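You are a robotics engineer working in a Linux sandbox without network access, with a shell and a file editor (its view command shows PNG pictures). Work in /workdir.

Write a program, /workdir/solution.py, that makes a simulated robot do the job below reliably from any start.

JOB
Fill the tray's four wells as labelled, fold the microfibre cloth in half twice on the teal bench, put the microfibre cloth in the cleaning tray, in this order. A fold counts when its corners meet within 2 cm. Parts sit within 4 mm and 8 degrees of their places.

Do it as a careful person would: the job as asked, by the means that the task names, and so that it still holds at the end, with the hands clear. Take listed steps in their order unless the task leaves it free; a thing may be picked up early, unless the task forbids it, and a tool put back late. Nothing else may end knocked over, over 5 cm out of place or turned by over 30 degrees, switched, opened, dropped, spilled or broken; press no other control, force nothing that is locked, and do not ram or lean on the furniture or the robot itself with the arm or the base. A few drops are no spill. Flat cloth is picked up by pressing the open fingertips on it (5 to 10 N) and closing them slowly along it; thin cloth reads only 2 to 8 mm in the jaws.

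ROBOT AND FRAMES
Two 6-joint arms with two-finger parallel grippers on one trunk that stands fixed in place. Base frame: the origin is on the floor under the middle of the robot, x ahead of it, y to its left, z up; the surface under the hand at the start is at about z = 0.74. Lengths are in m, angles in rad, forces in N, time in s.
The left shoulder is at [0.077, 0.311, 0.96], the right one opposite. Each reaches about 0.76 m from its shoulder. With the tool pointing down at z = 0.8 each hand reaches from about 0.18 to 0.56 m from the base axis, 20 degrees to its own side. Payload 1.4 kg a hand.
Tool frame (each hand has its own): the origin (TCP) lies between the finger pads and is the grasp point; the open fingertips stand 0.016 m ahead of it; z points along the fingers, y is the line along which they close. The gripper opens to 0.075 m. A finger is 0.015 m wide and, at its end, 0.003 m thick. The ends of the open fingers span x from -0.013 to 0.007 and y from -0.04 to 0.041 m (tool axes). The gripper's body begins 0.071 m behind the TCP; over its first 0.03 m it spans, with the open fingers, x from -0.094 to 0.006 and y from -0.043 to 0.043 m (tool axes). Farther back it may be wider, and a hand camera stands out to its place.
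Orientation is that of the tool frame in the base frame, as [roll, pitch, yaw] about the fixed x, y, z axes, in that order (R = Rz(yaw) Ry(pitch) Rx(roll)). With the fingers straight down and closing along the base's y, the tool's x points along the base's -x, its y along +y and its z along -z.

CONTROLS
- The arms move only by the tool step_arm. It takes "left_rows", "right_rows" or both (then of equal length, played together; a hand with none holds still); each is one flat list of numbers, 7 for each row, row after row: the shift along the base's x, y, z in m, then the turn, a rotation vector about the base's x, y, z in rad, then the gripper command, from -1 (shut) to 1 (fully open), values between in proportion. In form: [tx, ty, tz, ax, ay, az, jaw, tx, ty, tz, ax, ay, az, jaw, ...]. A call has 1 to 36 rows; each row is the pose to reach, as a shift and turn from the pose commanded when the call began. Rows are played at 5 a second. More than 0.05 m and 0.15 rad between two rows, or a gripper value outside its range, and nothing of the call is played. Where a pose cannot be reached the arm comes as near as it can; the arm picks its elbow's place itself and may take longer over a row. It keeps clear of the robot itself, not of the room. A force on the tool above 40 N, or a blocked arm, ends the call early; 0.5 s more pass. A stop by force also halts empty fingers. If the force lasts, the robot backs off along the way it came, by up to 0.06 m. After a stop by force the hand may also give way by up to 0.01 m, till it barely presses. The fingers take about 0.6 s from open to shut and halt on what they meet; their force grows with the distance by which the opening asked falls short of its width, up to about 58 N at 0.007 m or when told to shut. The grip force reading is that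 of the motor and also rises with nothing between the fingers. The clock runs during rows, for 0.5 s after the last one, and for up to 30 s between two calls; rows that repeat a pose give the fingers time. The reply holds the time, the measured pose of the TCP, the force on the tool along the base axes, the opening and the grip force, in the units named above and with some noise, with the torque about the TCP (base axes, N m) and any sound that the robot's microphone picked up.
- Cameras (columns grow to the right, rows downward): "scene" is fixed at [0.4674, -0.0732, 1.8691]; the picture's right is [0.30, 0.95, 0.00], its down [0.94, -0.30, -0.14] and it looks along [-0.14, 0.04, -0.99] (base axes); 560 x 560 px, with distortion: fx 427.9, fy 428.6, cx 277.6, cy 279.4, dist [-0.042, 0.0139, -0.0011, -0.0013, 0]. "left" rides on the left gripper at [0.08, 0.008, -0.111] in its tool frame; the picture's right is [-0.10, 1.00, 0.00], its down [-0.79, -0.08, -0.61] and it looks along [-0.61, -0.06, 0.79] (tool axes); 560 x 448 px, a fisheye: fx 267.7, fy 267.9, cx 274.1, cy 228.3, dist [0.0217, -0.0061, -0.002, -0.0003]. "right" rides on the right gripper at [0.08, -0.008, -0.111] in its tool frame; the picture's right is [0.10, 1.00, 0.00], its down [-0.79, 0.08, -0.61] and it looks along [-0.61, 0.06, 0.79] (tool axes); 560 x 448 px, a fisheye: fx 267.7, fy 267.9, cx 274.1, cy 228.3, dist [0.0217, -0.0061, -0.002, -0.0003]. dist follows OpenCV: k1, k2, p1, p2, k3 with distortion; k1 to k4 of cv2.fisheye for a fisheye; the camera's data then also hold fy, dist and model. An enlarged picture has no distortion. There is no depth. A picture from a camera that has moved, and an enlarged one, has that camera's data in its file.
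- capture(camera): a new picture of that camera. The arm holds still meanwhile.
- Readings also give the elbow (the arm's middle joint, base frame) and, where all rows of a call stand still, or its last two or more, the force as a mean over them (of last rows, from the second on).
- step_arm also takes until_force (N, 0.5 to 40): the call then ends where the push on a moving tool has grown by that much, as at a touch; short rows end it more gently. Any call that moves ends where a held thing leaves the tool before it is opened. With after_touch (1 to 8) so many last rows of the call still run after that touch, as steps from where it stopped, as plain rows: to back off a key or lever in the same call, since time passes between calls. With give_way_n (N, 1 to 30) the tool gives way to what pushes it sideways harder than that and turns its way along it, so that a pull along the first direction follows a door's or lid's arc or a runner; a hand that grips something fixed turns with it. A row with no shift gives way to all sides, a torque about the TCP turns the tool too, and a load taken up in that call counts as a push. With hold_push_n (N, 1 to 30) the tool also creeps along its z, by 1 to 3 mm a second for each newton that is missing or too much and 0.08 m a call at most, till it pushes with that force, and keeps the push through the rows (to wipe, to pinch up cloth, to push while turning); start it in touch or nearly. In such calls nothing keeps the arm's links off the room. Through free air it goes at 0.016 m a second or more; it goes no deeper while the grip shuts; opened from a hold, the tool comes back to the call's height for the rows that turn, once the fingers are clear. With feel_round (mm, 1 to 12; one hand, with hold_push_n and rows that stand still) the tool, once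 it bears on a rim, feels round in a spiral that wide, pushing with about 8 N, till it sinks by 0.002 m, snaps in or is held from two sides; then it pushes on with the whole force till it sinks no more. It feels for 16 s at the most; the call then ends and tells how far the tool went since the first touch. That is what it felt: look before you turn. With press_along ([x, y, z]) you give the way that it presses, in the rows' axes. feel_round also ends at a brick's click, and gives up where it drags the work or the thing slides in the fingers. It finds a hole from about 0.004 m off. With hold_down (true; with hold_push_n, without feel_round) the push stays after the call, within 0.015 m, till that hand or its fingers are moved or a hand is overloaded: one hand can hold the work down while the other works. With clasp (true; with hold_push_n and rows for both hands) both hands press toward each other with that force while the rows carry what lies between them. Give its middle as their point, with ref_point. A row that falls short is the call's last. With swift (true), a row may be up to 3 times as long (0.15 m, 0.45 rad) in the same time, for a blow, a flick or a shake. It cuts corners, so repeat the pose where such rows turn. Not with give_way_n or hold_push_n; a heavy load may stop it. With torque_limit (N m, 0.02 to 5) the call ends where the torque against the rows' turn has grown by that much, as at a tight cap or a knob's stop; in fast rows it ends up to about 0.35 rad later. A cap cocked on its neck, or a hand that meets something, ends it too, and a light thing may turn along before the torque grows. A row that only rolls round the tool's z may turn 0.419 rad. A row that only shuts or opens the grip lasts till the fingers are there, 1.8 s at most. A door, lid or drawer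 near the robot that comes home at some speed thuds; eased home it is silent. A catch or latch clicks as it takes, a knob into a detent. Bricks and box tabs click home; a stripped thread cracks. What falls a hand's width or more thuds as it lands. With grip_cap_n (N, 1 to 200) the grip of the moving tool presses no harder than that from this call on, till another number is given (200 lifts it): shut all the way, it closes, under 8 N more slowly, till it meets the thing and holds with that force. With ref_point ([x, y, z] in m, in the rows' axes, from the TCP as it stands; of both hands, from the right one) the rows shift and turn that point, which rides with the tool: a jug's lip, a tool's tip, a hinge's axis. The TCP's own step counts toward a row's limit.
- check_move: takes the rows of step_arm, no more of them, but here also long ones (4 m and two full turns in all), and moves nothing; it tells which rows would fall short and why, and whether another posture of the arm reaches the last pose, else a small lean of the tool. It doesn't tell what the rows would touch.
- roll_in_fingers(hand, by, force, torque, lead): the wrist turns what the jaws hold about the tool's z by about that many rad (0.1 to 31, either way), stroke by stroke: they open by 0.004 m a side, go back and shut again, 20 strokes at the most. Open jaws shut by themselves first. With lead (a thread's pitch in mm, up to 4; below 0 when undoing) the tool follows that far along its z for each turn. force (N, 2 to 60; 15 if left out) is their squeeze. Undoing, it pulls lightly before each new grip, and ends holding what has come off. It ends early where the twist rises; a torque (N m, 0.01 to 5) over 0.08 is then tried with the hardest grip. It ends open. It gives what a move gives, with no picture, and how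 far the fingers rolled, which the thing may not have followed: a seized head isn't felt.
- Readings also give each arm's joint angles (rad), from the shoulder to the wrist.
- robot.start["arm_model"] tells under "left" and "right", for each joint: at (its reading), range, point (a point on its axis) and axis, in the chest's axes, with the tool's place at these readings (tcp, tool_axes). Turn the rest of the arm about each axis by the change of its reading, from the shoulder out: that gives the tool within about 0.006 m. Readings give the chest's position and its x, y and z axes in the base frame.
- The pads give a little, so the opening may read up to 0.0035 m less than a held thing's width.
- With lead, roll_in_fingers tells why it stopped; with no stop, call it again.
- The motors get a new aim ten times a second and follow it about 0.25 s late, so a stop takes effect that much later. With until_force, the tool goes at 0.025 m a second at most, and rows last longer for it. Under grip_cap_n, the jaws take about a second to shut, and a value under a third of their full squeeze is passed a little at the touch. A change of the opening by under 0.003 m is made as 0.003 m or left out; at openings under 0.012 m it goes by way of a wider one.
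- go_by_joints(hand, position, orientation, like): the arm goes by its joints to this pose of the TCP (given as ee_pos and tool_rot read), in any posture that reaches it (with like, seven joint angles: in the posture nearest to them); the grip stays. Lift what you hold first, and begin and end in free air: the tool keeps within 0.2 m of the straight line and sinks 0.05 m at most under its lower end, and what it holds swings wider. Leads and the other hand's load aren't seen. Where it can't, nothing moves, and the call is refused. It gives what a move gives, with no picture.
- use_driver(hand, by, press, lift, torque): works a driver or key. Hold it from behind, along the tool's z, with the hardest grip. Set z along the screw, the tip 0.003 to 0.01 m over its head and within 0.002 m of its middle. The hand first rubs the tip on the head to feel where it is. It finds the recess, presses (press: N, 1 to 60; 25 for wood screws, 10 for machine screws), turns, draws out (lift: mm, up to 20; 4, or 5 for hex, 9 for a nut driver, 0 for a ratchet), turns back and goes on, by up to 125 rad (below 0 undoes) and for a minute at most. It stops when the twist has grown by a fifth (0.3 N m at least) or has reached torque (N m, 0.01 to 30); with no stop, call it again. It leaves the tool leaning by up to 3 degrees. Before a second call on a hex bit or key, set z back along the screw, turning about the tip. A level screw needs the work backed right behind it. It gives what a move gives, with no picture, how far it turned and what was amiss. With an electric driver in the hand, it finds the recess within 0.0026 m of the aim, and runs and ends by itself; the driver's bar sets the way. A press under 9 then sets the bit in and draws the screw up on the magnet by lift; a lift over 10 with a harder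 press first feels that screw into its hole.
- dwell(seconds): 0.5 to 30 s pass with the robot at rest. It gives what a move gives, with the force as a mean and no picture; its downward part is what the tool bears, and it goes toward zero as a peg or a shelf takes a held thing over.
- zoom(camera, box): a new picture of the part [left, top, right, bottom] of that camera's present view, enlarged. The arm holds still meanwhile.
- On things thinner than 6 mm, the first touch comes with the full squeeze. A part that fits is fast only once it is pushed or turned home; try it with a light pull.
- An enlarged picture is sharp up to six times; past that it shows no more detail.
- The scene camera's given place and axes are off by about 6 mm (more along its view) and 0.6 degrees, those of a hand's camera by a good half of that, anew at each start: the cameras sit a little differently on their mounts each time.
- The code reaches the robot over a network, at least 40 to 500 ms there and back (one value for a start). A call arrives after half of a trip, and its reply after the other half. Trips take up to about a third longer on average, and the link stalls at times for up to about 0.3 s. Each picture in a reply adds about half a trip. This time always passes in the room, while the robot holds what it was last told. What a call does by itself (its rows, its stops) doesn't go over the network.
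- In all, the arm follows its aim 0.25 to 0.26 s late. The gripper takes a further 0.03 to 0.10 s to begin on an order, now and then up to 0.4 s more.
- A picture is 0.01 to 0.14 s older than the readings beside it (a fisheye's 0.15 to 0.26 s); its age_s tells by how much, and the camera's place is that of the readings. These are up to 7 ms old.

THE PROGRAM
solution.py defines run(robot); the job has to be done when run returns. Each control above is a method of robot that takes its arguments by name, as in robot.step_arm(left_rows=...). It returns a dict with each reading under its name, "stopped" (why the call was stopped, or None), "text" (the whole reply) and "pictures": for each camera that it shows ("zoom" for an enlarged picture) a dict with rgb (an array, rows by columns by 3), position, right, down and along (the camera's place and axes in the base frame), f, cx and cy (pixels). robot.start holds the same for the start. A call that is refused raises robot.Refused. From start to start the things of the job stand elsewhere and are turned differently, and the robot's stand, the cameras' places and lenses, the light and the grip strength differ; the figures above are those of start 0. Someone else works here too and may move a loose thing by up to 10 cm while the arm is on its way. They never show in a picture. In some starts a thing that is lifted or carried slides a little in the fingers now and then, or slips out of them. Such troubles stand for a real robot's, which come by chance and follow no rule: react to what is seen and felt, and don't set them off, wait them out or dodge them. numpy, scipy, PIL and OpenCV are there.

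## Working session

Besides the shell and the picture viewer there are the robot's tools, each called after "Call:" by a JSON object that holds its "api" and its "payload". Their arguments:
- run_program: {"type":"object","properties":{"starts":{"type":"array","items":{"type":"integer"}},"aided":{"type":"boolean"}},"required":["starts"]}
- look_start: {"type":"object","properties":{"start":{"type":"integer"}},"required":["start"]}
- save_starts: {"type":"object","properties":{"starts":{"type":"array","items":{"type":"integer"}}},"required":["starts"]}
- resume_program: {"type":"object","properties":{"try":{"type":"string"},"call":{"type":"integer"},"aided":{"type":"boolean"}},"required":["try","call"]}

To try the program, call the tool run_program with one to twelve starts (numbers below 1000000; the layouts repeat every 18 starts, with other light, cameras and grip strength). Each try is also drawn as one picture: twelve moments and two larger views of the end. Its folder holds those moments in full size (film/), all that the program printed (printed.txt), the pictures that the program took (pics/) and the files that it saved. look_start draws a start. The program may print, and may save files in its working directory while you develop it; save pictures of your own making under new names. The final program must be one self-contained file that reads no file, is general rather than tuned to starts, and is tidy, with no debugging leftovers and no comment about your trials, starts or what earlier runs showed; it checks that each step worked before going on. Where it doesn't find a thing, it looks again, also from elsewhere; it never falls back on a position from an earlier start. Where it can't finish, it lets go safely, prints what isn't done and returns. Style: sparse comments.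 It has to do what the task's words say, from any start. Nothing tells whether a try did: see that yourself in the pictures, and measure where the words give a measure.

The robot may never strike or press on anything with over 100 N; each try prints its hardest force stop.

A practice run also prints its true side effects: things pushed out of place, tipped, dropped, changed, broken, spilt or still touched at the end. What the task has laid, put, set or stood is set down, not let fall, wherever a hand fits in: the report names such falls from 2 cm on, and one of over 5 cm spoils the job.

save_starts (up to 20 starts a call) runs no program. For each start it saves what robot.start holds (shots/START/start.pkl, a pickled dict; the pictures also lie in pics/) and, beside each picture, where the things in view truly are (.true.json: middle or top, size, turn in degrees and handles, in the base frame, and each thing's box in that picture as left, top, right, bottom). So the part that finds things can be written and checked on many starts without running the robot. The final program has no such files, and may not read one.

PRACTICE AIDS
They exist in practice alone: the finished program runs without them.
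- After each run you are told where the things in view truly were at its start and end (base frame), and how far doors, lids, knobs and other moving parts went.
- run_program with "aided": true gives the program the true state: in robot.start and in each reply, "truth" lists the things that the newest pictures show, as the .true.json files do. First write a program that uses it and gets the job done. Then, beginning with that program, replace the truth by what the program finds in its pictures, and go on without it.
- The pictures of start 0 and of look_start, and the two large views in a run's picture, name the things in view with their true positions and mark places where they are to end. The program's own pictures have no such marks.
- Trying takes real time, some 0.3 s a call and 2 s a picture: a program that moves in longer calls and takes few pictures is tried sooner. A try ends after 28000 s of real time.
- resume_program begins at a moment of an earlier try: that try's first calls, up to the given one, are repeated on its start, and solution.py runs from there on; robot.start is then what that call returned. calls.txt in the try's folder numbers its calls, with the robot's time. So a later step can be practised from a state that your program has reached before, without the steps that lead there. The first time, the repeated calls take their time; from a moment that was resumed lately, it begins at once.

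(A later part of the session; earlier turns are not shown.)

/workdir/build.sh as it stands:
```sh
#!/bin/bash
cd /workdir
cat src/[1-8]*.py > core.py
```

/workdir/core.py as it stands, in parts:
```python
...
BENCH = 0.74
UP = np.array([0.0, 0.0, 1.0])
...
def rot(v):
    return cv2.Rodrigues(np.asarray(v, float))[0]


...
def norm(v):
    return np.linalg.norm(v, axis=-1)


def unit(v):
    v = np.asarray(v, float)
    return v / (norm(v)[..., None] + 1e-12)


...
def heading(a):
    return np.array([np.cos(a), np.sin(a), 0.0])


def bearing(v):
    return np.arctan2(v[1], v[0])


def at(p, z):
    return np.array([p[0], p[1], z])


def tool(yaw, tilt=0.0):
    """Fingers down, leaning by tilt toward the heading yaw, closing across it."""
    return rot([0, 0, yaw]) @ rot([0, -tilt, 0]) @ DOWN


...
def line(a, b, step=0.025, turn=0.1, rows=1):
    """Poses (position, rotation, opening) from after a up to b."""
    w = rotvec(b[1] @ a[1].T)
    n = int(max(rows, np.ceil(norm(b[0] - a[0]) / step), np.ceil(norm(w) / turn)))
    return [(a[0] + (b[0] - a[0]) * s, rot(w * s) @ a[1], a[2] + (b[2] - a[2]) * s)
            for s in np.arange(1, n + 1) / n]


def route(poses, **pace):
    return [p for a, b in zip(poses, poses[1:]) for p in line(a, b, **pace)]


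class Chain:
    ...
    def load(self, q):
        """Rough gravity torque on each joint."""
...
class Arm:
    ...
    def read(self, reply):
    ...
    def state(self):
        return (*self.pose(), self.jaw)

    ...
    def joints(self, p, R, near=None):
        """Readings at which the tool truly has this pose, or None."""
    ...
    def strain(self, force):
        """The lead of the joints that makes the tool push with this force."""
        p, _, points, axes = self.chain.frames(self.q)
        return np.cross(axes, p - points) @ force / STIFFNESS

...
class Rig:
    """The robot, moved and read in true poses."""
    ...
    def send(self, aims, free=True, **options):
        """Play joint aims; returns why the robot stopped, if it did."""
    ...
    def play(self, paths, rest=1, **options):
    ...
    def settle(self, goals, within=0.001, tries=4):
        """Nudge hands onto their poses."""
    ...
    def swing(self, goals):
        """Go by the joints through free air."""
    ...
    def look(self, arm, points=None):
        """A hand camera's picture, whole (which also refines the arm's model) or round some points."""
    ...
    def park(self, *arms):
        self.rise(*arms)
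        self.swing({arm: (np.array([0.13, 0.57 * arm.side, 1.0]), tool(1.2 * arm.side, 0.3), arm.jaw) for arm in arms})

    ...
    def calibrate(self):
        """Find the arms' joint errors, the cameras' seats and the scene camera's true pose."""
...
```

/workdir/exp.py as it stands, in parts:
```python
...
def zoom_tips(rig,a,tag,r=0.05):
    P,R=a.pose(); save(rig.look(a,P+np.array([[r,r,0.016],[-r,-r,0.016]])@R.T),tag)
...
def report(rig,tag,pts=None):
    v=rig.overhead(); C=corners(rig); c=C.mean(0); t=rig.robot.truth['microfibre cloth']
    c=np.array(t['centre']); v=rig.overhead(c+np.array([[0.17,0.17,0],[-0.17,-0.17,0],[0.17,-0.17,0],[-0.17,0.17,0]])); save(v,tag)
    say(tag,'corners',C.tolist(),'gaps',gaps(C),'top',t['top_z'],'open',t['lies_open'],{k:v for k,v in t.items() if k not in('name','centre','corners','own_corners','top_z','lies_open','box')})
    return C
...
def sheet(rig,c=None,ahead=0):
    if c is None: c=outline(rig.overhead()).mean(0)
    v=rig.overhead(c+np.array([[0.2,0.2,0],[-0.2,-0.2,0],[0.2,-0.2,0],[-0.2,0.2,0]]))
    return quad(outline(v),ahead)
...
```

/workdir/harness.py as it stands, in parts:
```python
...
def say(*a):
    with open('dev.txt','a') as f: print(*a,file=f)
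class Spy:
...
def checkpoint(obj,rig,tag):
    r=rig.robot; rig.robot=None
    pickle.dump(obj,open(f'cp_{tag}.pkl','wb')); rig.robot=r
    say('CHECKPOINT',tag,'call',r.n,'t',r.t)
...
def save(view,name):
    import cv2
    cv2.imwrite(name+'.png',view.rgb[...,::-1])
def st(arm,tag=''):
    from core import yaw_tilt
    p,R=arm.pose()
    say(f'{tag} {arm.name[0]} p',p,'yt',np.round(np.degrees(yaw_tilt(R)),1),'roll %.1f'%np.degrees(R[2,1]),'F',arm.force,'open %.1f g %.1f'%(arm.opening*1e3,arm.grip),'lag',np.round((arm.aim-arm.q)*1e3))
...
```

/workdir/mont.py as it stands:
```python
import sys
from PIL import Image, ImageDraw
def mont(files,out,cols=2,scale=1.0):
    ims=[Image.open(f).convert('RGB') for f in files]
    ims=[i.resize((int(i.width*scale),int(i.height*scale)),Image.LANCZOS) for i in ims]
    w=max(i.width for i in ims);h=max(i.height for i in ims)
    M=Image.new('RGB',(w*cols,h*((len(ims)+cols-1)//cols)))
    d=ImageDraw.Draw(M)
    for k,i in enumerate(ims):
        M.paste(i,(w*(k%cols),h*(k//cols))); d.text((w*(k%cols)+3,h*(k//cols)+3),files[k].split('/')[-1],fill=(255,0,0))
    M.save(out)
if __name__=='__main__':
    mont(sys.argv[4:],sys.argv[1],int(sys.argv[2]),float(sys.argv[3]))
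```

View /workdir/tmp/a.png

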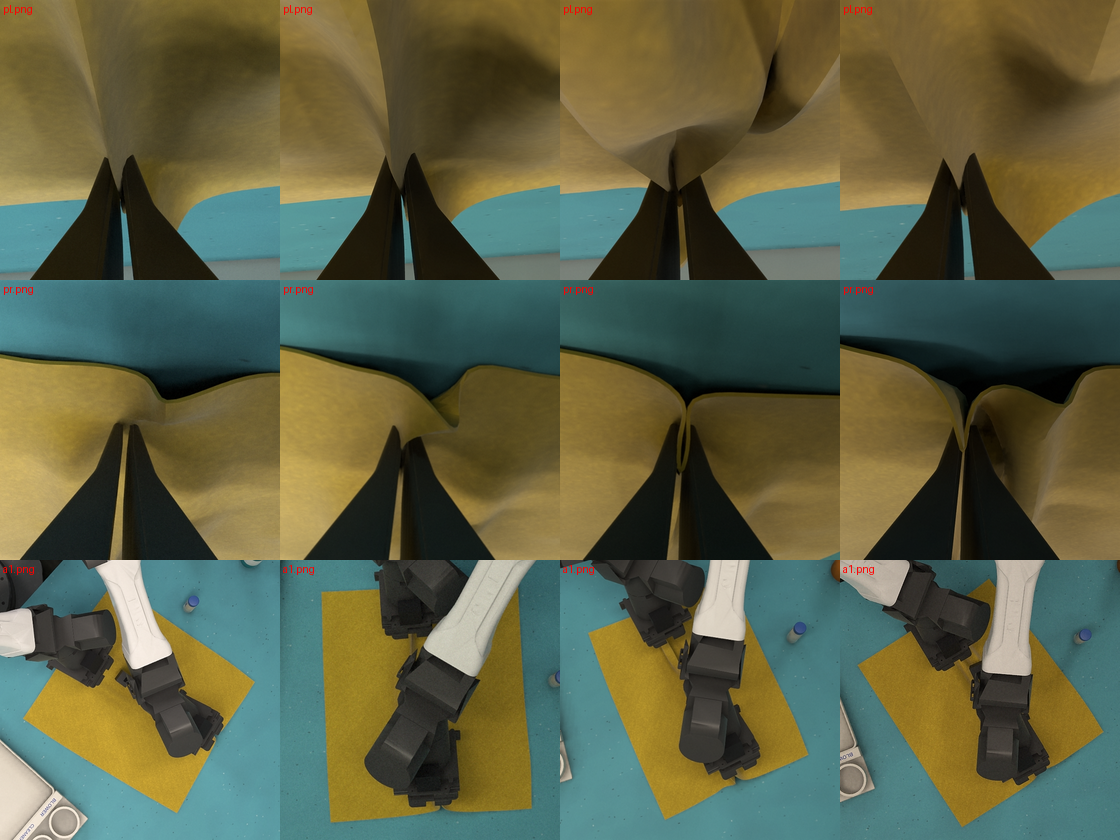

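```bash
cd /workdir && cat > tmp/feas.py <<'EOF'
import sys,pickle,itertools,json; sys.path.insert(0,'/workdir')
from core import *
s=pickle.load(open('shots/0/start.pkl','rb'))
L,R=Arm('left',s),Arm('right',s)
def left(phi): return heading(phi+np.pi/2)
def pose(a,m,phi,roll,d,off,tilt):
    return m+a.side*d/2*left(phi), rot(-roll*left(phi))@tool(phi+off,tilt)
def margin(a,p,Rm):
    q=a.joints(p,Rm)
    if q is None: return -1
    lim=a.chain.limits; return min((q-lim[:,0]).min(),(lim[:,1]-q).min(),q[2]-0.38)
d=np.radians
if __name__=='__main__':
    for phi in (-60,-52,-45):
      for c in ((0.485,0.13),(0.485,0.09)):
        e=np.array([*c,0])-0.079*heading(d(phi))
        out=[]
        for a,off in ((L,60),(R,120),(R,90)):
            best=None
            for tilt in (-20,-10,0,10,20,30,40):
                ms=[max((margin(a,*pose(a,at(e+sx*heading(d(phi)),z),d(phi),d(r),0.255,d(off),d(tilt))),r) for r in rs) for sx,z,rs in ((0,1.06,(0,10,20,30)),(0.08,0.98,(0,10,20,30)),(0.16,0.90,(0,10,20,30,40)),(0.1,0.86,(0,10,20,30)),(0.02,0.757,(0,)),(-0.01,0.8,(0,)))]
                if min(m for m,_ in ms)>0: out.append((a.name[0],off,tilt,round(min(m for m,_ in ms),2)))
        print(phi,c,out)
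        e2=np.array([*c,0])-0.14*heading(d(phi+90))
        print('   scoop',[(a.name[0],t,round(margin(a,*pose(a,at(e2,0.757),d(phi+90),0,0.11,-a.side*np.pi/2,d(t))),2)) for a in (L,R) for t in (10,20,30)])
    for n in range(18):
        T={t['name']:t for t in json.load(open(f'shots/{n}/pics/000_scene.true.json'))['things']} if 0 else None
EOF
python tmp/feas.py; ls shots/0/pics; head -c 600 shots/0/pics/*scene.true.json
```

```text
-60 (0.485, 0.13) [('l', 60, 20, np.float64(0.53)), ('l', 60, 30, np.float64(0.9)), ('l', 60, 40, np.float64(1.18)), ('r', 120, 40, np.float64(0.54)), ('r', 90, 40, np.float64(0.36))]
   scoop [('l', 10, np.float64(1.01)), ('l', 20, np.float64(0.83)), ('l', 30, np.float64(0.66)), ('r', 10, np.float64(0.73)), ('r', 20, np.float64(0.7)), ('r', 30, np.float64(0.64))]
-60 (0.485, 0.09) [('l', 60, 20, np.float64(0.58)), ('l', 60, 30, np.float64(0.94)), ('l', 60, 40, np.float64(1.12)), ('r', 120, 30, np.float64(0.25)), ('r', 120, 40, np.float64(0.64)), ('r', 90, 30, np.float64(0.14)), ('r', 90, 40, np.float64(0.54))]
   scoop [('l', 10, np.float64(1.12)), ('l', 20, np.float64(0.94)), ('l', 30, np.float64(0.75)), ('r', 10, np.float64(0.69)), ('r', 20, np.float64(0.63)), ('r', 30, np.float64(0.56))]
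-52 (0.485, 0.13) [('l', 60, 10, np.float64(0.28)), ('l', 60, 20, np.float64(0.66)), ('l', 60, 30, np.float64(0.98)), ('l', 60, 40, np.float64(1.09)), ('r', 120, 40, np.float64(0.59)), ('r', 90, 40, np.float64(0.55))]
   scoop [('l', 10, np.float64(1.09)), ('l', 20, np.float64(0.89)), ('l', 30, np.float64(0.7)), ('r', 10, np.float64(0.57)), ('r', 20, np.float64(0.5)), ('r', 30, np.float64(0.43))]
-52 (0.485, 0.09) [('l', 60, 10, np.float64(0.34)), ('l', 60, 20, np.float64(0.7)), ('l', 60, 30, np.float64(1.0)), ('l', 60, 40, np.float64(1.12)), ('r', 120, 30, np.float64(0.3)), ('r', 120, 40, np.float64(0.64)), ('r', 90, 30, np.float64(0.29)), ('r', 90, 40, np.float64(0.63))]
   scoop [('l', 10, np.float64(1.08)), ('l', 20, np.float64(1.01)), ('l', 30, np.float64(0.81)), ('r', 10, np.float64(0.5)), ('r', 20, np.float64(0.43)), ('r', 30, np.float64(0.35))]
-45 (0.485, 0.13) [('l', 60, 10, np.float64(0.43)), ('l', 60, 20, np.float64(0.74)), ('l', 60, 30, np.float64(1.03)), ('l', 60, 40, np.float64(1.02)), ('r', 120, 30, np.float64(0.16)), ('r', 120, 40, np.float64(0.57)), ('r', 90, 30, np.float64(0.22)), ('r', 90, 40, np.float64(0.62))]
   scoop [('l', 10, np.float64(1.11)), ('l', 20, np.float64(0.96)), ('l', 30, np.float64(0.76)), ('r', 10, np.float64(0.41)), ('r', 20, np.float64(0.34)), ('r', 30, np.float64(0.25))]
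-45 (0.485, 0.09) [('l', 60, 0, np.float64(0.07)), ('l', 60, 10, np.float64(0.47)), ('l', 60, 20, np.float64(0.77)), ('l', 60, 30, np.float64(1.04)), ('l', 60, 40, np.float64(1.05)), ('r', 120, 30, np.float64(0.29)), ('r', 120, 40, np.float64(0.6)), ('r', 90, 30, np.float64(0.36)), ('r', 90, 40, np.float64(0.68))]
   scoop [('l', 10, np.float64(1.04)), ('l', 20, np.float64(1.09)), ('l', 30, np.float64(0.88)), ('r', 10, np.float64(0.34)), ('r', 20, np.float64(0.26)), ('r', 30, np.float64(0.17))]
000_left.json
000_left.png
000_left.true.json
000_right.json
000_right.png
000_right.true.json
000_scene.json
000_scene.png
000_scene.true.json
{"time_s": 0.0, "things": [{"name": "air blower", "centre": [0.46, 0.302, 0.792], "size": [0.044, 0.044, 0.104], "yaw": -76.0, "tilt": 0, "foot_top_z": [0.74, 0.844], "box": [401, 286, 423, 304]}, {"name": "screen cleaner", "centre": [0.413, 0.219, 0.794], "size": [0.035, 0.035, 0.108], "yaw": 173.0, "tilt": 0, "foot_top_z": [0.74, 0.848], "box": [368, 278, 388, 295]}, {"name": "dust brush", "centre": [0.685, 0.184, 0.781], "size": [0.029, 0.029, 0.083], "yaw": -142.0, "tilt": 0, "foot_top_z": [0.74, 0.823], "box": [391, 387, 411, 402]}, {"name": "swab tube", "centre": [0.502, 0.137, 0.779], "
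```

```bash
cd /workdir && python - <<'EOF'
import json,numpy as np,glob
for n in range(18):
    T={}
    for f in glob.glob(f'shots/{n}/pics/*.true.json'):
        for t in json.load(open(f))['things']: T[t['name']]=t
    g=lambda k: ' '.join('%4d'%round(v*1e3) for v in T[k]['centre'][:2]) if k in T else '   ?    ?'
    C=np.array(T['microfibre cloth']['own_corners'])
    print('%2d'%n,'tray',g('cleaning tray'),'| nl,nr',np.round(C[:2,:2]*1e3).astype(int).ravel().tolist(),'| bl',g('air blower'),'cl',g('screen cleaner'),'br',g('dust brush'),'sw',g('swab tube'))
EOF
```

```text
 0 tray  450 -365 | nl,nr [299, 68, 374, -235] | bl  460  302 cl  413  219 br  685  184 sw  502  137
 1 tray  450 -265 | nl,nr [339, 185, 389, -124] | bl  397  367 cl  509  387 br  598  407 sw  481  241
 2 tray  350 -315 | nl,nr [207, 129, 257, -179] | bl  344  215 cl  293  291 br  243  389 sw  242  263
 3 tray  500 -315 | nl,nr [358, 111, 410, -198] | bl  483  302 cl  521  185 br  583  190 sw  464  189
 4 tray  350 -215 | nl,nr [288, 270, 288, -43] | bl  396  413 cl  246  412 br  322  306 sw  263  275
 5 tray  450 -265 | nl,nr [321, 159, 388, -146] | bl  613  305 cl  427  417 br  452  228 sw  479  302
 6 tray  500 -315 | nl,nr [376, 137, 412, -174] | bl  380  306 cl  459  304 br  710  327 sw  420  187
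 7 tray  450 -265 | nl,nr [337, 180, 380, -130] | bl  564  321 cl  615  390 br  346  227 sw  361  297
 8 tray  350 -215 | nl,nr [246, 233, 296, -75] | bl  382  440 cl  410  370 br  308  456 sw  241  297
 9 tray  450 -265 | nl,nr [309, 174, 371, -133] | bl  417  229 cl  470  336 br  492  400 sw  318  214
10 tray  350 -265 | nl,nr [249, 170, 324, -133] | bl  205  399 cl  426  351 br  328  337 sw  248  232
11 tray  350 -215 | nl,nr [239, 259, 239, -54] | bl  444  444 cl  265  491 br  248  429 sw  235  329
12 tray  500 -315 | nl,nr [384, 132, 432, -176] | bl  650  352 cl  367  382 br  416  292 sw  402  221
13 tray  450 -265 | nl,nr [271, 198, 309, -113] | bl  428  336 cl  496  273 br  635  372 sw  427  242
14 tray  450 -365 | nl,nr [310, 91, 353, -218] | bl  584  350 cl  354  275 br  619  184 sw  491  250
15 tray  450 -365 | nl,nr [316, 84, 375, -223] | bl  669  266 cl  451  274 br  303  259 sw  464  150
16 tray  450 -265 | nl,nr [259, 158, 312, -150] | bl  402  338 cl  625  379 br  343  364 sw  423  247
17 tray  450 -265 | nl,nr [336, 220, 333, -93] | bl  561  263 cl  400  379 br  323  400 sw  275  219
```

```bash
cd /workdir && cat > src/70_fold.py <<'EOF'
# ---------------------------------------------------------------- handling the cloth

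LAYER = 0.0013


def left_of(ahead):
    return heading(ahead + np.pi / 2)


def toe(R):
    """From the TCP to the fingertips' lowest point."""
    return R @ [np.clip(0.0015 - 0.08 * R[2, 0], -0.004, 0.007), 0.0, 0.0155]


def bear_down(rig, poses, force, rest=2):
    """Bring hands down onto poses and push there; returns the aims that do so."""
    aims = {}
    for arm, (p, R) in poses.items():
        steps = arm.aims(line(arm.state(), (p, R, arm.jaw), 0.006))
        (last, jaw), push = steps[-1], arm.strain(-force * UP)
        aims[arm] = steps + [(last + push * min(1, k / 3), jaw) for k in range(1, 4 + rest)]
    rig.send(aims, free=False)
    return {arm: steps[-1][0] for arm, steps in aims.items()}


def land(rig, spots, jaw, force):
    """Press the fingertips on spots, given with the hands' rotations."""
    poses = {arm: (spot - toe(R), R) for arm, (spot, R) in spots.items()}
    rig.play({arm: route([arm.state(), (p + 0.03 * UP, R, jaw)]) + line((p + 0.03 * UP, R, jaw), (p + 0.007 * UP, R, jaw), 0.008)
              for arm, (p, R) in poses.items()})
    rig.settle({arm: (p + 0.006 * UP, R) for arm, (p, R) in poses.items()}, 0.0015, 2)
    return bear_down(rig, poses, force)


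def gather(rig, aims, rows=10):
    """Close the fingers slowly while they push; a stop drops the push, so it is put back."""
    for _ in range(4):
        stop = rig.send({arm: [(aim, arm.opening)] + [(aim, arm.opening * max(0, 1 - k / rows)) for k in range(1, rows + 4)]
                         for arm, aim in aims.items()}, free=False)
        if not stop:
            return
        rows = 4


class Pair:
    """Both hands on one edge of the cloth, moved as one."""

    def __init__(self, rig, ahead):
        self.rig, self.ahead = rig, ahead
        poses = {arm: arm.pose() for arm in rig.arms}
        self.middle = np.mean([p + toe(R) for p, R in poses.values()], axis=0)
        back = rot(-ahead * UP)
        self.seats = {arm: (back @ (p - self.middle), back @ R) for arm, (p, R) in poses.items()}

    def poses(self, middle, ahead, roll):
        turn = rot(ahead * UP) @ rot([0, -roll, 0])
        return {arm: (middle + turn @ p, turn @ R) for arm, (p, R) in self.seats.items()}

    def carry(self, stations, step=0.02, rest=1):
        """Go through stations: the fingertips' middle, the cloth's heading, the fingers' roll along it."""
        paths = {arm: [arm.state()] for arm in self.seats}
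        for station in stations:
            goals = self.poses(*station)
            rows = max(len(line(path[-1], (*goals[arm], arm.jaw), step, 0.07)) for arm, path in paths.items())
            for arm, path in paths.items():
                path += line(path[-1], (*goals[arm], arm.jaw), 1, 1, rows)
        self.middle, self.ahead = stations[-1][:2]
        return self.rig.play({arm: path[1:] for arm, path in paths.items()}, rest)
EOF
./build.sh
cat > solution.py <<'EOF'
import sys; sys.path.insert(0,'/workdir')
from exp import *
from core import *
d=np.radians
@guarded
def run(robot):
    rig=Rig(Spy(robot)); rig.calibrate(); rig.park(*rig.arms)
    L,Rr=rig.arms; w=0.038
    nl,nr,fr,fl=sheet(rig)
    ey=unit(nl-nr); ex=np.cross(ey,UP); yaw=bearing(ex)
    G={L:(nl+0.031*ex-0.026*ey,tool(yaw+d(60),d(22))),Rr:(nr+0.029*ex+0.02*ey,tool(yaw+d(90),d(36)))}
    rig.swing({a:(at(g[0],0.89),g[1],w) for a,g in G.items()})
    aims=land(rig,G,w,7)
    for a in G: st(a,'press')
    inner={a:a.pose()[0]+toe(a.pose()[1])+a.pose()[1][:,1]*np.sign(a.pose()[1][:,1]@ex)*w/2 for a in G}
    rel={a:rot(-yaw*UP)@(inner[a]-c) for a,c in ((L,nl),(Rr,nr))}
    gather(rig,aims)
    for a in G: st(a,'shut'); zoom_tips(rig,a,'p'+a.name[0],0.04)
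    pair=Pair(rig,yaw); m=pair.middle
    phi=d(-50); f=heading(phi); e=np.array([0.485,0.09,BENCH])-0.079*f
    S=lambda s,h,r=0: (e+s*f+h*UP,phi,d(r))
    pair.carry([(m+0.04*UP,yaw,0),(m+0.05*ex+0.15*UP,yaw,0),(at(e,1.04),yaw/2,0),S(-0.01,0.30)],0.025); report(rig,'a1')
    pair.carry([S(0.02,0.265),S(0.16,0.14,20),S(0.13,0.125,15),S(0.09,0.09,8)]); C=report(rig,'a2')
    for a in G: save(rig.look(a),'h'+a.name[0])
    checkpoint((rig,pair,rel),rig,'mid')
    ey=unit(C[3]-C[2]); ex=np.cross(ey,UP); yaw=bearing(ex); T=rot(yaw*UP)
    goal=at((C[3]+T@rel[L]+C[2]+T@rel[Rr])/2,BENCH+2*LAYER)
    pair.carry([(goal+0.012*ex+0.04*UP,yaw,0),(goal+0.008*UP,yaw,0)],0.012); report(rig,'a3')
    poses=pair.poses(goal,yaw,0); rig.settle({a:(p+0.006*UP,R) for a,(p,R) in poses.items()},0.0015,2)
    aims=bear_down(rig,poses,6)
    for a in G: st(a,'press'); zoom_tips(rig,a,'l'+a.name[0],0.05)
    paths={}
    for a in G:
        p,R=a.pose(); out=-R[:,1]*np.sign(R[:,1]@ex)
        paths[a]=[(q+a.strain(-6*UP),j) for q,j in a.aims(line((p,R,0.002),(p+out*w/2,R,w+0.002),rows=8))]; paths[a]+=paths[a][-1:]*3
    rig.send(paths,free=False)
    for a in G: st(a,'open'); zoom_tips(rig,a,'o'+a.name[0],0.05)
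    report(rig,'a4')
    rig.play({a:line(a.state(),(a.pose()[0]+0.04*UP,a.pose()[1],a.jaw),0.01) for a in G})
    rig.park(*G); C=report(rig,'a5'); say('err',np.round(T.T@(C[0]-C[3])*1e3),np.round(T.T@(C[1]-C[2])*1e3))
    checkpoint(rig,rig,'f1')
EOF
sed -i 's/say(tag,.corners.,C.tolist(),.gaps.*/say(tag,np.round(C*1e3).astype(int).tolist(),"top",t["top_z"])/' exp.py
cat > show.sh <<'EOF'
#!/bin/bash
for r in "$@"; do echo "== $r"; grep -vE "^  File|^    [a-z~^]|^\^" /workdir/runs/$r/dev.txt | sed -E 's/lag.*//' | cut -c1-${W:-170}; done
EOF
chmod +x show.sh
```

```text
(no output)
```

Call:
{"api": "run_program", "payload": {"starts": [4,16], "aided": true}}

```text
start 4: the program ran to its end; ended at 62 s after 41 calls; force stops 0; side effects: ct cloth is still touched; picture: runs/021_start4/film.png
truly, at the start (base frame, m): air blower middle [0.396, 0.413, 0.792], turned -144.0 degrees; screen cleaner middle [0.246, 0.412, 0.794], turned 70.0 degrees; dust brush middle [0.322, 0.306, 0.781], turned 153.0 degrees; swab tube middle [0.263, 0.275, 0.779], turned -58.0 degrees; microfibre cloth middle [0.447, 0.114, 0.742], its own corners [[0.288, 0.27, 0.741], [0.288, -0.043, 0.741], [0.607, -0.039, 0.741], [0.604, 0.266, 0.741]], 98% lying open; teal bench top [0.498, -0.225, 0.74], turned -90.0 degrees; tray top [0.313, -0.215, 0.744], turned -90.0 degrees; cleaning tray middle [0.35, -0.215, 0.754], turned -90.0 degrees
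truly, at the end (base frame, m): air blower middle [0.396, 0.413, 0.792], turned -144.0 degrees; screen cleaner middle [0.246, 0.412, 0.794], turned 70.0 degrees; dust brush middle [0.322, 0.306, 0.781], turned 153.0 degrees; swab tube middle [0.263, 0.275, 0.779], turned -58.0 degrees; microfibre cloth middle [0.435, 0.116, 0.741], its own corners [[0.307, 0.261, 0.74], [0.293, -0.023, 0.741], [0.589, -0.043, 0.741], [0.588, 0.273, 0.741]], 93% lying open; teal bench top [0.498, -0.225, 0.74], turned -90.0 degrees; tray top [0.313, -0.215, 0.744], turned -90.0 degrees; cleaning tray middle [0.35, -0.215, 0.754], turned -90.0 degrees; green pad middle [0.423, -0.45, 0.744], turned 0.0 degrees

start 16: the program ran to its end; ended at 63 s after 43 calls; force stops 0; side effects: ct cloth is still touched; picture: runs/021_start16/film.png
truly, at the start (base frame, m): air blower middle [0.402, 0.338, 0.792], turned -3.0 degrees; screen cleaner middle [0.625, 0.379, 0.794], turned -124.0 degrees; dust brush middle [0.343, 0.364, 0.781], turned 30.0 degrees; swab tube middle [0.423, 0.247, 0.779], turned -54.0 degrees; microfibre cloth middle [0.442, 0.031, 0.742], its own corners [[0.259, 0.158, 0.741], [0.312, -0.15, 0.741], [0.625, -0.093, 0.741], [0.571, 0.208, 0.741]], 99% lying open; teal bench top [0.598, -0.275, 0.74], turned -90.0 degrees; tray top [0.413, -0.265, 0.744], turned -90.0 degrees; cleaning tray middle [0.45, -0.265, 0.754], turned -90.0 degrees
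truly, at the end (base frame, m): air blower middle [0.402, 0.338, 0.792], turned -3.0 degrees; screen cleaner middle [0.625, 0.379, 0.794], turned -124.0 degrees; dust brush middle [0.343, 0.364, 0.781], turned 30.0 degrees; swab tube middle [0.423, 0.247, 0.779], turned -54.0 degrees; microfibre cloth middle [0.424, 0.033, 0.742], its own corners [[0.279, 0.158, 0.741], [0.326, -0.146, 0.741], [0.605, -0.094, 0.741], [0.546, 0.214, 0.741]], 93% lying open; teal bench top [0.598, -0.275, 0.74], turned -90.0 degrees; tray top [0.413, -0.265, 0.744], turned -90.0 degrees; cleaning tray middle [0.45, -0.265, 0.754], turned -90.0 degrees; white phone middle [0.383, -0.54, 0.745], turned -90.0 degrees; green pad middle [0.523, -0.5, 0.744], turned 0.0 degrees
```

```bash
cd /workdir && ./show.sh 021_start4 021_start16; python mont.py tmp/a.png 4 0.5 runs/021_start{4,16}/p{l,r}.png
```

```text
== 021_start4
press l p [0.3195 0.2457 0.7599] yt [59.9 22. ] roll 0.2 F [ 0.7  2.  12.5] open 38.1 g 0.0 
press r p [ 0.3201 -0.0269  0.7609] yt [89.9 37.1] roll 0.3 F [ 1.  -0.9 11. ] open 37.7 g 0.2 
   [38 step_arm t=54.6] ['stopped in row 6 (left hand): the held thing left the tool; the commanded pose is now the measured one']
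shut l p [0.3181 0.2462 0.7598] yt [59.9 21.9] roll 0.4 F [-0.6  0.9 15.5] open 2.7 g 5.8 
shut r p [ 0.3182 -0.0246  0.7605] yt [90.5 37.6] roll 0.6 F [-1.3 -1.6 13.7] open 4.4 g 6.6 
/2,0),S(-0.01,0.30)],0.025); report(rig,'a1')
           ~~~~~~~~~~~~~^^^^^^^^^^^^^^^^^^^^^^^^^^^^^^^^^^^^^^^^^^^^^^^^^^^^^^
                ~~~~~~~~^^^^^^^^^^^^^^^^^^^^^^^^^^^^^^^^^^^
core.OutOfReach: the left hand cannot reach [0.43 0.28 1.06]

== 021_start16
press l p [0.2941 0.1367 0.7587] yt [69.4 22.4] roll -0.0 F [ 1.  -1.  10.2] open 38.1 g 0.0 
press r p [ 0.3372 -0.1281  0.7573] yt [99.7 35.6] roll 0.3 F [ 1.7 -1.9 12.2] open 38.1 g 0.0 
shut l p [0.2896 0.1388 0.7587] yt [69.  23.1] roll 0.8 F [-0.3  0.  14.2] open 2.4 g 21.3 
shut r p [ 0.3381 -0.1269  0.7575] yt [99.5 35.7] roll 0.0 F [ 1.  -1.5 13.1] open 2.4 g 24.7 
/2,0),S(-0.01,0.30)],0.025); report(rig,'a1')
           ~~~~~~~~~~~~~^^^^^^^^^^^^^^^^^^^^^^^^^^^^^^^^^^^^^^^^^^^^^^^^^^^^^^
                ~~~~~~~~^^^^^^^^^^^^^^^^^^^^^^^^^^^^^^^^^^^
core.OutOfReach: the left hand cannot reach [0.41 0.27 1.04]
```

View /workdir/tmp/a.png

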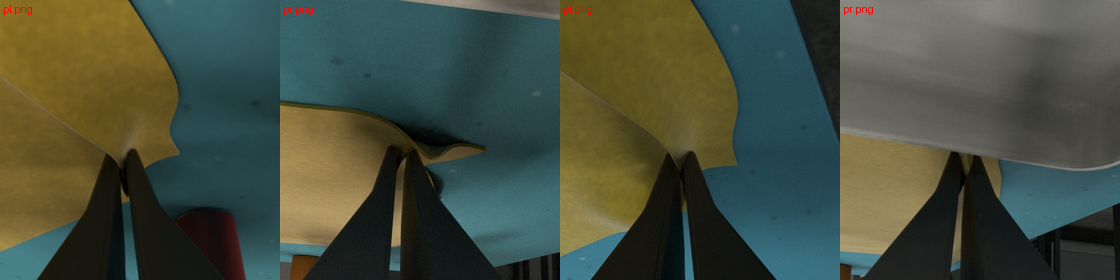

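```bash
cd /workdir && python - <<'EOF'
import re
s=open('src/70_fold.py').read()
s=s[:s.index('class Pair:')]+'''class Grip:
    """Hands on one edge of the cloth, moved as one."""

    def __init__(self, rig, arms, ahead):
        self.rig = rig
        poses = {arm: arm.pose() for arm in arms}
        middle = np.mean([p + toe(R) for p, R in poses.values()], axis=0)
        back = rot(-ahead * UP)
        self.seats = {arm: (back @ (p - middle), back @ R) for arm, (p, R) in poses.items()}
        self.station = np.r_[middle, ahead, 0.0]

    def poses(self, station):
        """A station is the fingertips' middle, the cloth's heading and the fingers' lean along it."""
        turn = rot(station[3] * UP) @ rot([0, -station[4], 0])
        return {arm: (station[:3] + turn @ p, turn @ R) for arm, (p, R) in self.seats.items()}

    def reaches(self, station):
        return all(arm.joints(p + 0.006 * unit(p - arm.shoulder), R) is not None
                   for arm, (p, R) in self.poses(station).items())

    def carry(self, stations, step=0.02, rest=1):
        """Go through stations, leaning more where the reach needs it."""
        rows = [self.station]
        for goal in stations:
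            change = goal - rows[-1]
            count = int(max(norm(change[:3]) / step, np.abs(change[3:]).max() / 0.07)) + 1
            rows += list(rows[-1] + change * np.arange(1, count + 1)[:, None] / count)
        rows = np.array(rows[1:])
        for row in rows:
            while not self.reaches(row) and row[4] < 1.1:
                row[4] += 0.05
        apart = np.abs(np.arange(len(rows))[:, None] - np.arange(len(rows)))
        rows[:, 4] = (rows[:, 4] - 0.07 * apart).max(1)
        stop = self.rig.play({arm: [(*self.poses(row)[arm], arm.jaw) for row in rows] for arm in self.seats}, rest)
        self.station = rows[-1]
        return stop
'''
open('src/70_fold.py','w').write(s)
s=open('solution.py').read()
s=s.replace("pair=Pair(rig,yaw); m=pair.middle","pair=Grip(rig,rig.arms,yaw); m=pair.station[:3]; checkpoint((rig,pair,rel),rig,'pinch')")
s=s.replace("S=lambda s,h,r=0: (e+s*f+h*UP,phi,d(r))","S=lambda s,h,r=0: np.r_[e+s*f+h*UP,phi,d(r)]")
s=s.replace("pair.carry([(m+0.04*UP,yaw,0),(m+0.05*ex+0.15*UP,yaw,0),(at(e,1.04),yaw/2,0),S(-0.01,0.30)],0.025); report(rig,'a1')","pair.carry([np.r_[m+0.04*UP,yaw,0],np.r_[m+0.04*ex+0.15*UP,yaw,0],np.r_[at(e-0.02*f,1.035),yaw/2,0],S(-0.01,0.295)],0.025); report(rig,'a1'); say('roll',pair.station[4])")
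s=s.replace("pair.carry([(goal+0.012*ex+0.04*UP,yaw,0),(goal+0.008*UP,yaw,0)],0.012)","pair.carry([np.r_[goal+0.012*ex+0.04*UP,yaw,0],np.r_[goal+0.008*UP,yaw,0]],0.012)")
s=s.replace("pair.poses(goal,yaw,0)","pair.poses(np.r_[goal,yaw,0])")
open('solution.py','w').write(s)
EOF
./build.sh; cat > tmp/feas2.py <<'EOF'
import sys,pickle,json,time; sys.path.insert(0,'/workdir')
from core import *
d=np.radians
class FakeRig:
    def play(s,paths,rest):
        for a,p in paths.items(): a.q=a.aims(p)[-1][0]
for n in range(18):
    s=pickle.load(open(f'shots/{n}/start.pkl','rb'))
    L,R=Arm('left',s),Arm('right',s)
    T={t['name']:t for t in json.load(open(f'shots/{n}/pics/000_scene.true.json'))['things']}
    nl,nr,fr,fl=np.array(T['microfibre cloth']['own_corners'])
    ey=unit(nl-nr); ex=np.cross(ey,UP); yaw=bearing(ex)
    G={L:(nl+0.031*ex-0.026*ey,tool(yaw+d(60),d(22))),R:(nr+0.029*ex+0.02*ey,tool(yaw+d(90),d(36)))}
    try:
        for a,(p,Rm) in G.items(): a.q=a.joints(p-toe(Rm),Rm); a.aim=a.q.copy()
        pair=Grip(FakeRig(),[L,R],yaw); m=pair.station[:3]
        phi=d(-50); f=heading(phi); e=np.array([0.485,0.09,BENCH])-0.079*f
        S=lambda s,h,r=0: np.r_[e+s*f+h*UP,phi,d(r)]; t=time.time(); out=[]
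        for leg in ([np.r_[m+0.04*UP,yaw,0],np.r_[m+0.04*ex+0.15*UP,yaw,0],np.r_[at(e-0.02*f,1.035),yaw/2,0]],[S(-0.01,0.295)],[S(0.02,0.265),S(0.16,0.14,20)],[S(0.13,0.125,15),S(0.09,0.09,8)],[S(0.045,0.003)]):
            pair.carry(leg); out.append(round(np.degrees(pair.station[4])))
        print(n,out,round(time.time()-t,1),end=' | ')
    except Exception as x: print(n,out,repr(x))
EOF
python tmp/feas2.py
```

```text
Traceback (most recent call last):
  File "/workdir/tmp/feas2.py", line 15, in <module>
    for a,(p,Rm) in G.items(): a.q=a.joints(p-toe(Rm),Rm); a.aim=a.q.copy()
                                                                 ^^^^^^^^
AttributeError: 'NoneType' object has no attribute 'copy'

During handling of the above exception, another exception occurred:

Traceback (most recent call last):
  File "/workdir/tmp/feas2.py", line 22, in <module>
    except Exception as x: print(n,out,repr(x))
                                   ^^^
NameError: name 'out' is not defined. Did you mean: 'oct'?
```

```bash
cd /workdir && sed -i 's/tool(yaw+d(60),d(22))/tool(yaw+d(45),d(22))/; s/nl+0.031\*ex-0.026\*ey/nl+0.028*ex-0.028*ey/' tmp/feas2.py solution.py && sed -i 's/^    try:/    out=[]\n    try:/' tmp/feas2.py && python tmp/feas2.py
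```

```text
0 [9, 6, 20, 8, 0] 0.4 | 1 [6, 6, 20, 8, 0] 0.3 | 2 [6, 6, 20, 8, 0] 0.4 | 3 [6, 6, 20, 8, 0] 0.4 | 4 [3, 6, 20, 8, 0] 0.3 | 5 [9, 6, 20, 8, 0] 0.4 | 6 [6, 6, 20, 8, 0] 0.3 | 7 [6, 6, 20, 8, 0] 0.3 | 8 [6, 6, 20, 8, 0] 0.3 | 9 [9, 6, 20, 8, 0] 0.3 | 10 [9, 6, 20, 8, 0] 0.9 | 11 [3, 6, 20, 8, 0] 0.8 | 12 [6, 6, 20, 8, 0] 0.4 | 13 [6, 6, 20, 8, 0] 0.3 | 14 [6, 6, 20, 8, 0] 0.3 | 15 [9, 6, 20, 8, 0] 0.3 | 16 [6, 6, 20, 8, 0] 0.3 | 17 [3, 6, 20, 8, 0] 0.3 | 
```

Call:
{"api": "run_program", "payload": {"starts": [4,16], "aided": true}}

```text
start 4: the program ran to its end; ended at 92 s after 67 calls; force stops 0; side effects: none; picture: runs/022_start4/film.png
truly, at the start (base frame, m): air blower middle [0.396, 0.413, 0.792], turned -144.0 degrees; screen cleaner middle [0.246, 0.412, 0.794], turned 70.0 degrees; dust brush middle [0.322, 0.306, 0.781], turned 153.0 degrees; swab tube middle [0.263, 0.275, 0.779], turned -58.0 degrees; microfibre cloth middle [0.447, 0.114, 0.742], its own corners [[0.288, 0.27, 0.741], [0.288, -0.043, 0.741], [0.607, -0.039, 0.741], [0.604, 0.266, 0.741]], 98% lying open; teal bench top [0.498, -0.225, 0.74], turned -90.0 degrees; tray top [0.313, -0.215, 0.744], turned -90.0 degrees; cleaning tray middle [0.35, -0.215, 0.754], turned -90.0 degrees
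truly, at the end (base frame, m): air blower middle [0.396, 0.413, 0.792], turned -144.0 degrees; screen cleaner middle [0.246, 0.412, 0.794], turned 70.0 degrees; dust brush middle [0.322, 0.306, 0.781], turned 153.0 degrees; swab tube middle [0.263, 0.275, 0.779], turned -58.0 degrees; microfibre cloth middle [0.394, 0.051, 0.754], its own corners [[0.283, 0.061, 0.743], [0.3, -0.023, 0.741], [0.282, 0.06, 0.741], [0.502, 0.148, 0.741]], 35% lying open; teal bench top [0.498, -0.225, 0.74], turned -90.0 degrees; tray top [0.313, -0.215, 0.744], turned -90.0 degrees; bridge bar middle [0.214, -0.615, 0.745], turned -90.0 degrees; thumb nut middle [0.27, -0.615, 0.747], turned 0.0 degrees; white phone middle [0.283, -0.49, 0.745], turned -90.0 degrees; thumb nut middle [0.328, -0.615, 0.747], turned 0.0 degrees; pressure plate middle [0.283, -0.74, 0.748], turned -90.0 degrees; green pad middle [0.423, -0.45, 0.744], turned 0.0 degrees; red pad middle [0.423, -0.78, 0.744], turned 0.0 degrees

start 16: the program ran to its end; ended at 98 s after 70 calls; force stops 0; side effects: none; picture: runs/022_start16/film.png
truly, at the start (base frame, m): air blower middle [0.402, 0.338, 0.792], turned -3.0 degrees; screen cleaner middle [0.625, 0.379, 0.794], turned -124.0 degrees; dust brush middle [0.343, 0.364, 0.781], turned 30.0 degrees; swab tube middle [0.423, 0.247, 0.779], turned -54.0 degrees; microfibre cloth middle [0.442, 0.031, 0.742], its own corners [[0.259, 0.158, 0.741], [0.312, -0.15, 0.741], [0.625, -0.093, 0.741], [0.571, 0.208, 0.741]], 99% lying open; teal bench top [0.598, -0.275, 0.74], turned -90.0 degrees; tray top [0.413, -0.265, 0.744], turned -90.0 degrees; cleaning tray middle [0.45, -0.265, 0.754], turned -90.0 degrees
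truly, at the end (base frame, m): air blower middle [0.402, 0.338, 0.792], turned -3.0 degrees; screen cleaner middle [0.625, 0.379, 0.794], turned -124.0 degrees; dust brush middle [0.343, 0.364, 0.781], turned 30.0 degrees; swab tube middle [0.423, 0.247, 0.779], turned -54.0 degrees; microfibre cloth middle [0.388, 0.051, 0.754], its own corners [[0.302, 0.079, 0.752], [0.316, -0.028, 0.741], [0.268, 0.063, 0.741], [0.509, 0.123, 0.741]], 34% lying open; teal bench top [0.598, -0.275, 0.74], turned -90.0 degrees; tray top [0.413, -0.265, 0.744], turned -90.0 degrees; bridge bar middle [0.314, -0.665, 0.745], turned -90.0 degrees; white phone middle [0.383, -0.54, 0.745], turned -90.0 degrees; thumb nut middle [0.37, -0.665, 0.747], turned 0.0 degrees; thumb nut middle [0.428, -0.665, 0.747], turned 0.0 degrees; pressure plate middle [0.383, -0.79, 0.748], turned -90.0 degrees
```

```bash
cd /workdir && ./show.sh 022_start4 | head -24; python mont.py tmp/a.png 4 0.55 runs/022_start4/{a1,a2,hl,hr}.png runs/022_start16/{a1,a2,hl,hr}.png
```

```text
== 022_start4
press l p [0.3188 0.2434 0.7598] yt [45.1 22.2] roll -0.2 F [ 0.1 -3.  13.7] open 37.7 g 0.0 
press r p [ 0.3201 -0.0255  0.7612] yt [89.4 36.1] roll 0.2 F [-2.  -4.7 12. ] open 38.1 g 0.1 
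shut l p [0.3195 0.247  0.7602] yt [45.4 23.1] roll 0.1 F [-1.  -2.  14.9] open 0.0 g 44.0 
shut r p [ 0.3217 -0.0232  0.7611] yt [89.3 36.3] roll 0.1 F [-2.3 -2.3 11.9] open 2.0 g 57.2 
CHECKPOINT pinch call 41 t 56.2
a1 [[288, 63, 781], [309, 68, 1016], [266, 60, 769], [502, 153, 741]] top 1.047
roll 0.1
a2 [[297, 47, 743], [377, -14, 809], [286, 49, 741], [502, 153, 741]] top 0.84
CHECKPOINT mid call 49 t 69.2
   [50 step_arm t=72.7] ["right hand out of reach, approached as far as the arm can: row 9 (row 9: the arm would meet the robot's body; short by 0.014 m and 0.035 rad)"]
a3 [[283, 61, 743], [287, -14, 771], [282, 60, 741], [502, 148, 741]] top 0.812
   [53 step_arm t=74.3] ["right hand out of reach, approached as far as the arm can: row 1 (row 1: the arm would meet the robot's body; short by 0.034 m and 0.035 rad)"]
   [54 step_arm t=75.1] ["right hand out of reach, approached as far as the arm can: row 1 (row 1: the arm would meet the robot's body; short by 0.033 m and 0.035 rad)"]
   [55 step_arm t=76.0] ["right hand out of reach, approached as far as the arm can: row 1 (row 1: the arm would meet the robot's body; short by 0.014 m and 0.017 rad)"]
press l p [0.5293 0.1192 0.7589] yt [-18.  24.] roll 0.1 F [-3.4  1.7  2.3] open 0.0 g 43.4 
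press r p [ 0.2999 -0.016   0.8062] yt [26.3 36.7] roll -0.8 F [ 2.4  2.  -1.3] open 2.0 g 56.9 
   [58 step_arm t=77.8] ["right hand out of reach, approached as far as the arm can: row 1 (row 1: the arm would meet the robot's body; short by 0.029 m and 0.105 rad)"]
open l p [0.5296 0.1216 0.7587] yt [-17.8  23.9] roll 0.1 F [-1.1 -0.3  2.5] open 6.1 g 0.2 
open r p [ 0.2991 -0.0163  0.8054] yt [26.1 36.8] roll -0.6 F [ 1.8  2.5 -1.3] open 6.5 g 0.1 
a4 [[283, 61, 743], [300, -23, 741], [282, 60, 741], [502, 148, 741]] top 0.798
a5 [[283, 61, 743], [300, -23, 741], [282, 60, 741], [502, 148, 741]] top 0.798
err [ -17. -235.    2.] [ 83. -20.   0.]
CHECKPOINT f1 call 67 t 91.3
```

View /workdir/tmp/a.png

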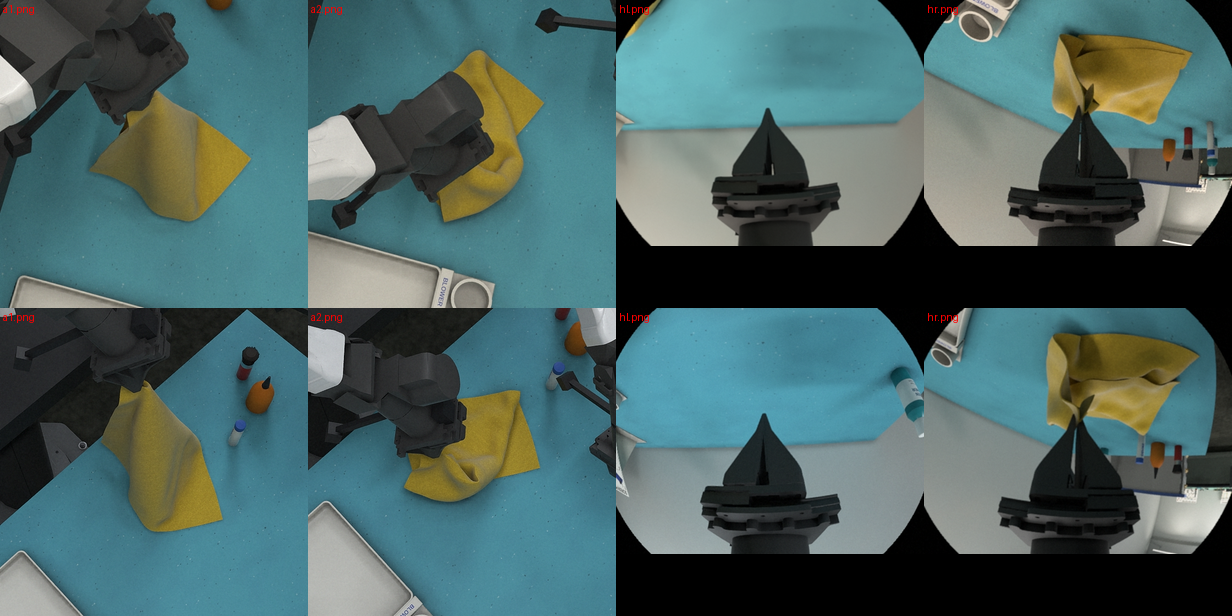

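```bash
cd /workdir && grep -E "^(shut|press|   \[)" runs/022_start16/dev.txt | head -6 | cut -c1-150; python mont.py tmp/a.png 4 0.55 runs/022_start{4,16}/p{l,r}.png
```

```text
press l p [0.2919 0.1352 0.7584] yt [54.4 22.6] roll 0.1 F [-1.2  0.4 11.1] open 38.1 g 0.1 lag [  4.  43.  23. -23.   5. -11.]
press r p [ 0.3368 -0.1292  0.7576] yt [100.3  35.6] roll -0.1 F [ 0.3 -0.1  9.9] open 37.8 g 0.1 lag [  6.  50.  31. -13.  56.  -9.]
shut l p [0.2911 0.1381 0.7587] yt [53.9 23.3] roll 0.8 F [-0.7 -0.3 13. ] open 0.0 g 40.1 lag [  3.  43.  23. -32.  -4.  -3.]
shut r p [ 0.3368 -0.1274  0.7574] yt [100.5  36. ] roll -0.5 F [ 0.5 -1.  13.9] open 2.1 g 52.6 lag [ 5. 50. 26. -1. 63. -8.]
   [52 step_arm t=77.7] ["right hand out of reach, approached as far as the arm can: row 7 (row 7: the arm would meet the robot's body; short by 0.006
   [55 step_arm t=78.9] ["right hand out of reach, approached as far as the arm can: row 1 (row 1: the arm would meet the robot's body; short by 0.024
```

View /workdir/tmp/a.png

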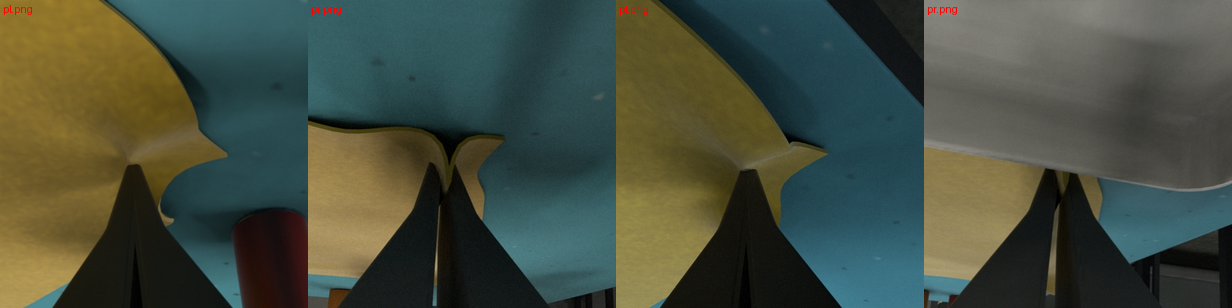

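```bash
cd /workdir && cat > tmp/feas3.py <<'EOF'
import sys; sys.path.insert(0,'/workdir/tmp')
from feas import *
for phi in (-50,-45,-40,-35):
  for c in ((0.48,0.08),(0.48,0.05)):
    e=np.array([*c,0])-0.079*heading(d(phi)); out=[]
    for a,off,ts in ((L,-90,(-35,-25,-15,-5)),(R,90,(15,25,35))):
        for tilt in ts:
            ms=[max((margin(a,*pose(a,at(e+sx*heading(d(phi)),z),d(phi),d(r),0.275,d(off),d(tilt))),r) for r in rs) for sx,z,rs in ((0,1.05,(0,10,20,30)),(0.08,0.98,(0,10,20,30)),(0.16,0.90,(0,10,20,30,40)),(0.1,0.86,(0,10,20,30)),(0.03,0.757,(0,)),(0.01,0.8,(0,)))]
            if min(m for m,_ in ms)>0: out.append(f'{a.name[0]}{tilt}:{min(m for m,_ in ms):.2f}')
    e2=np.array([*c,0])-0.14*heading(d(phi+90))
    print(phi,c,*out,'  scoop',*[f'{a.name[0]}{t}:{margin(a,*pose(a,at(e2,0.757),d(phi+90),0,0.11,-a.side*np.pi/2,d(t))):.2f}' for a,t in ((L,20),(L,30),(R,10),(R,20))])
EOF
python tmp/feas3.py
```

```text
-50 (0.48, 0.08) r25:0.25 r35:0.57   scoop l20:1.05 l30:0.84 r10:0.44 r20:0.37
-50 (0.48, 0.05) r25:0.31 r35:0.60   scoop l20:1.15 l30:0.94 r10:0.38 r20:0.30
-45 (0.48, 0.08) l-35:0.05 l-25:0.04 r25:0.29 r35:0.60   scoop l20:1.10 l30:0.90 r10:0.33 r20:0.25
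-45 (0.48, 0.05) l-35:0.13 l-25:0.11 l-15:0.07 r25:0.34 r35:0.62   scoop l20:1.22 l30:1.00 r10:0.27 r20:0.18
-40 (0.48, 0.08) l-35:0.17 l-25:0.14 l-15:0.09 l-5:0.03 r25:0.33 r35:0.66   scoop l20:1.17 l30:0.96 r10:0.21 r20:0.13
-40 (0.48, 0.05) l-35:0.24 l-25:0.21 l-15:0.16 l-5:0.10 r15:0.08 r25:0.40 r35:0.70   scoop l20:1.24 l30:1.07 r10:0.15 r20:0.07
-35 (0.48, 0.08) l-35:0.29 l-25:0.25 l-15:0.19 l-5:0.12 r15:0.11 r25:0.44 r35:0.75   scoop l20:1.24 l30:1.03 r10:0.10 r20:-1.00
-35 (0.48, 0.05) l-35:0.37 l-25:0.32 l-15:0.26 l-5:0.20 r15:0.20 r25:0.50 r35:0.78   scoop l20:1.20 l30:1.14 r10:0.04 r20:-1.00
```

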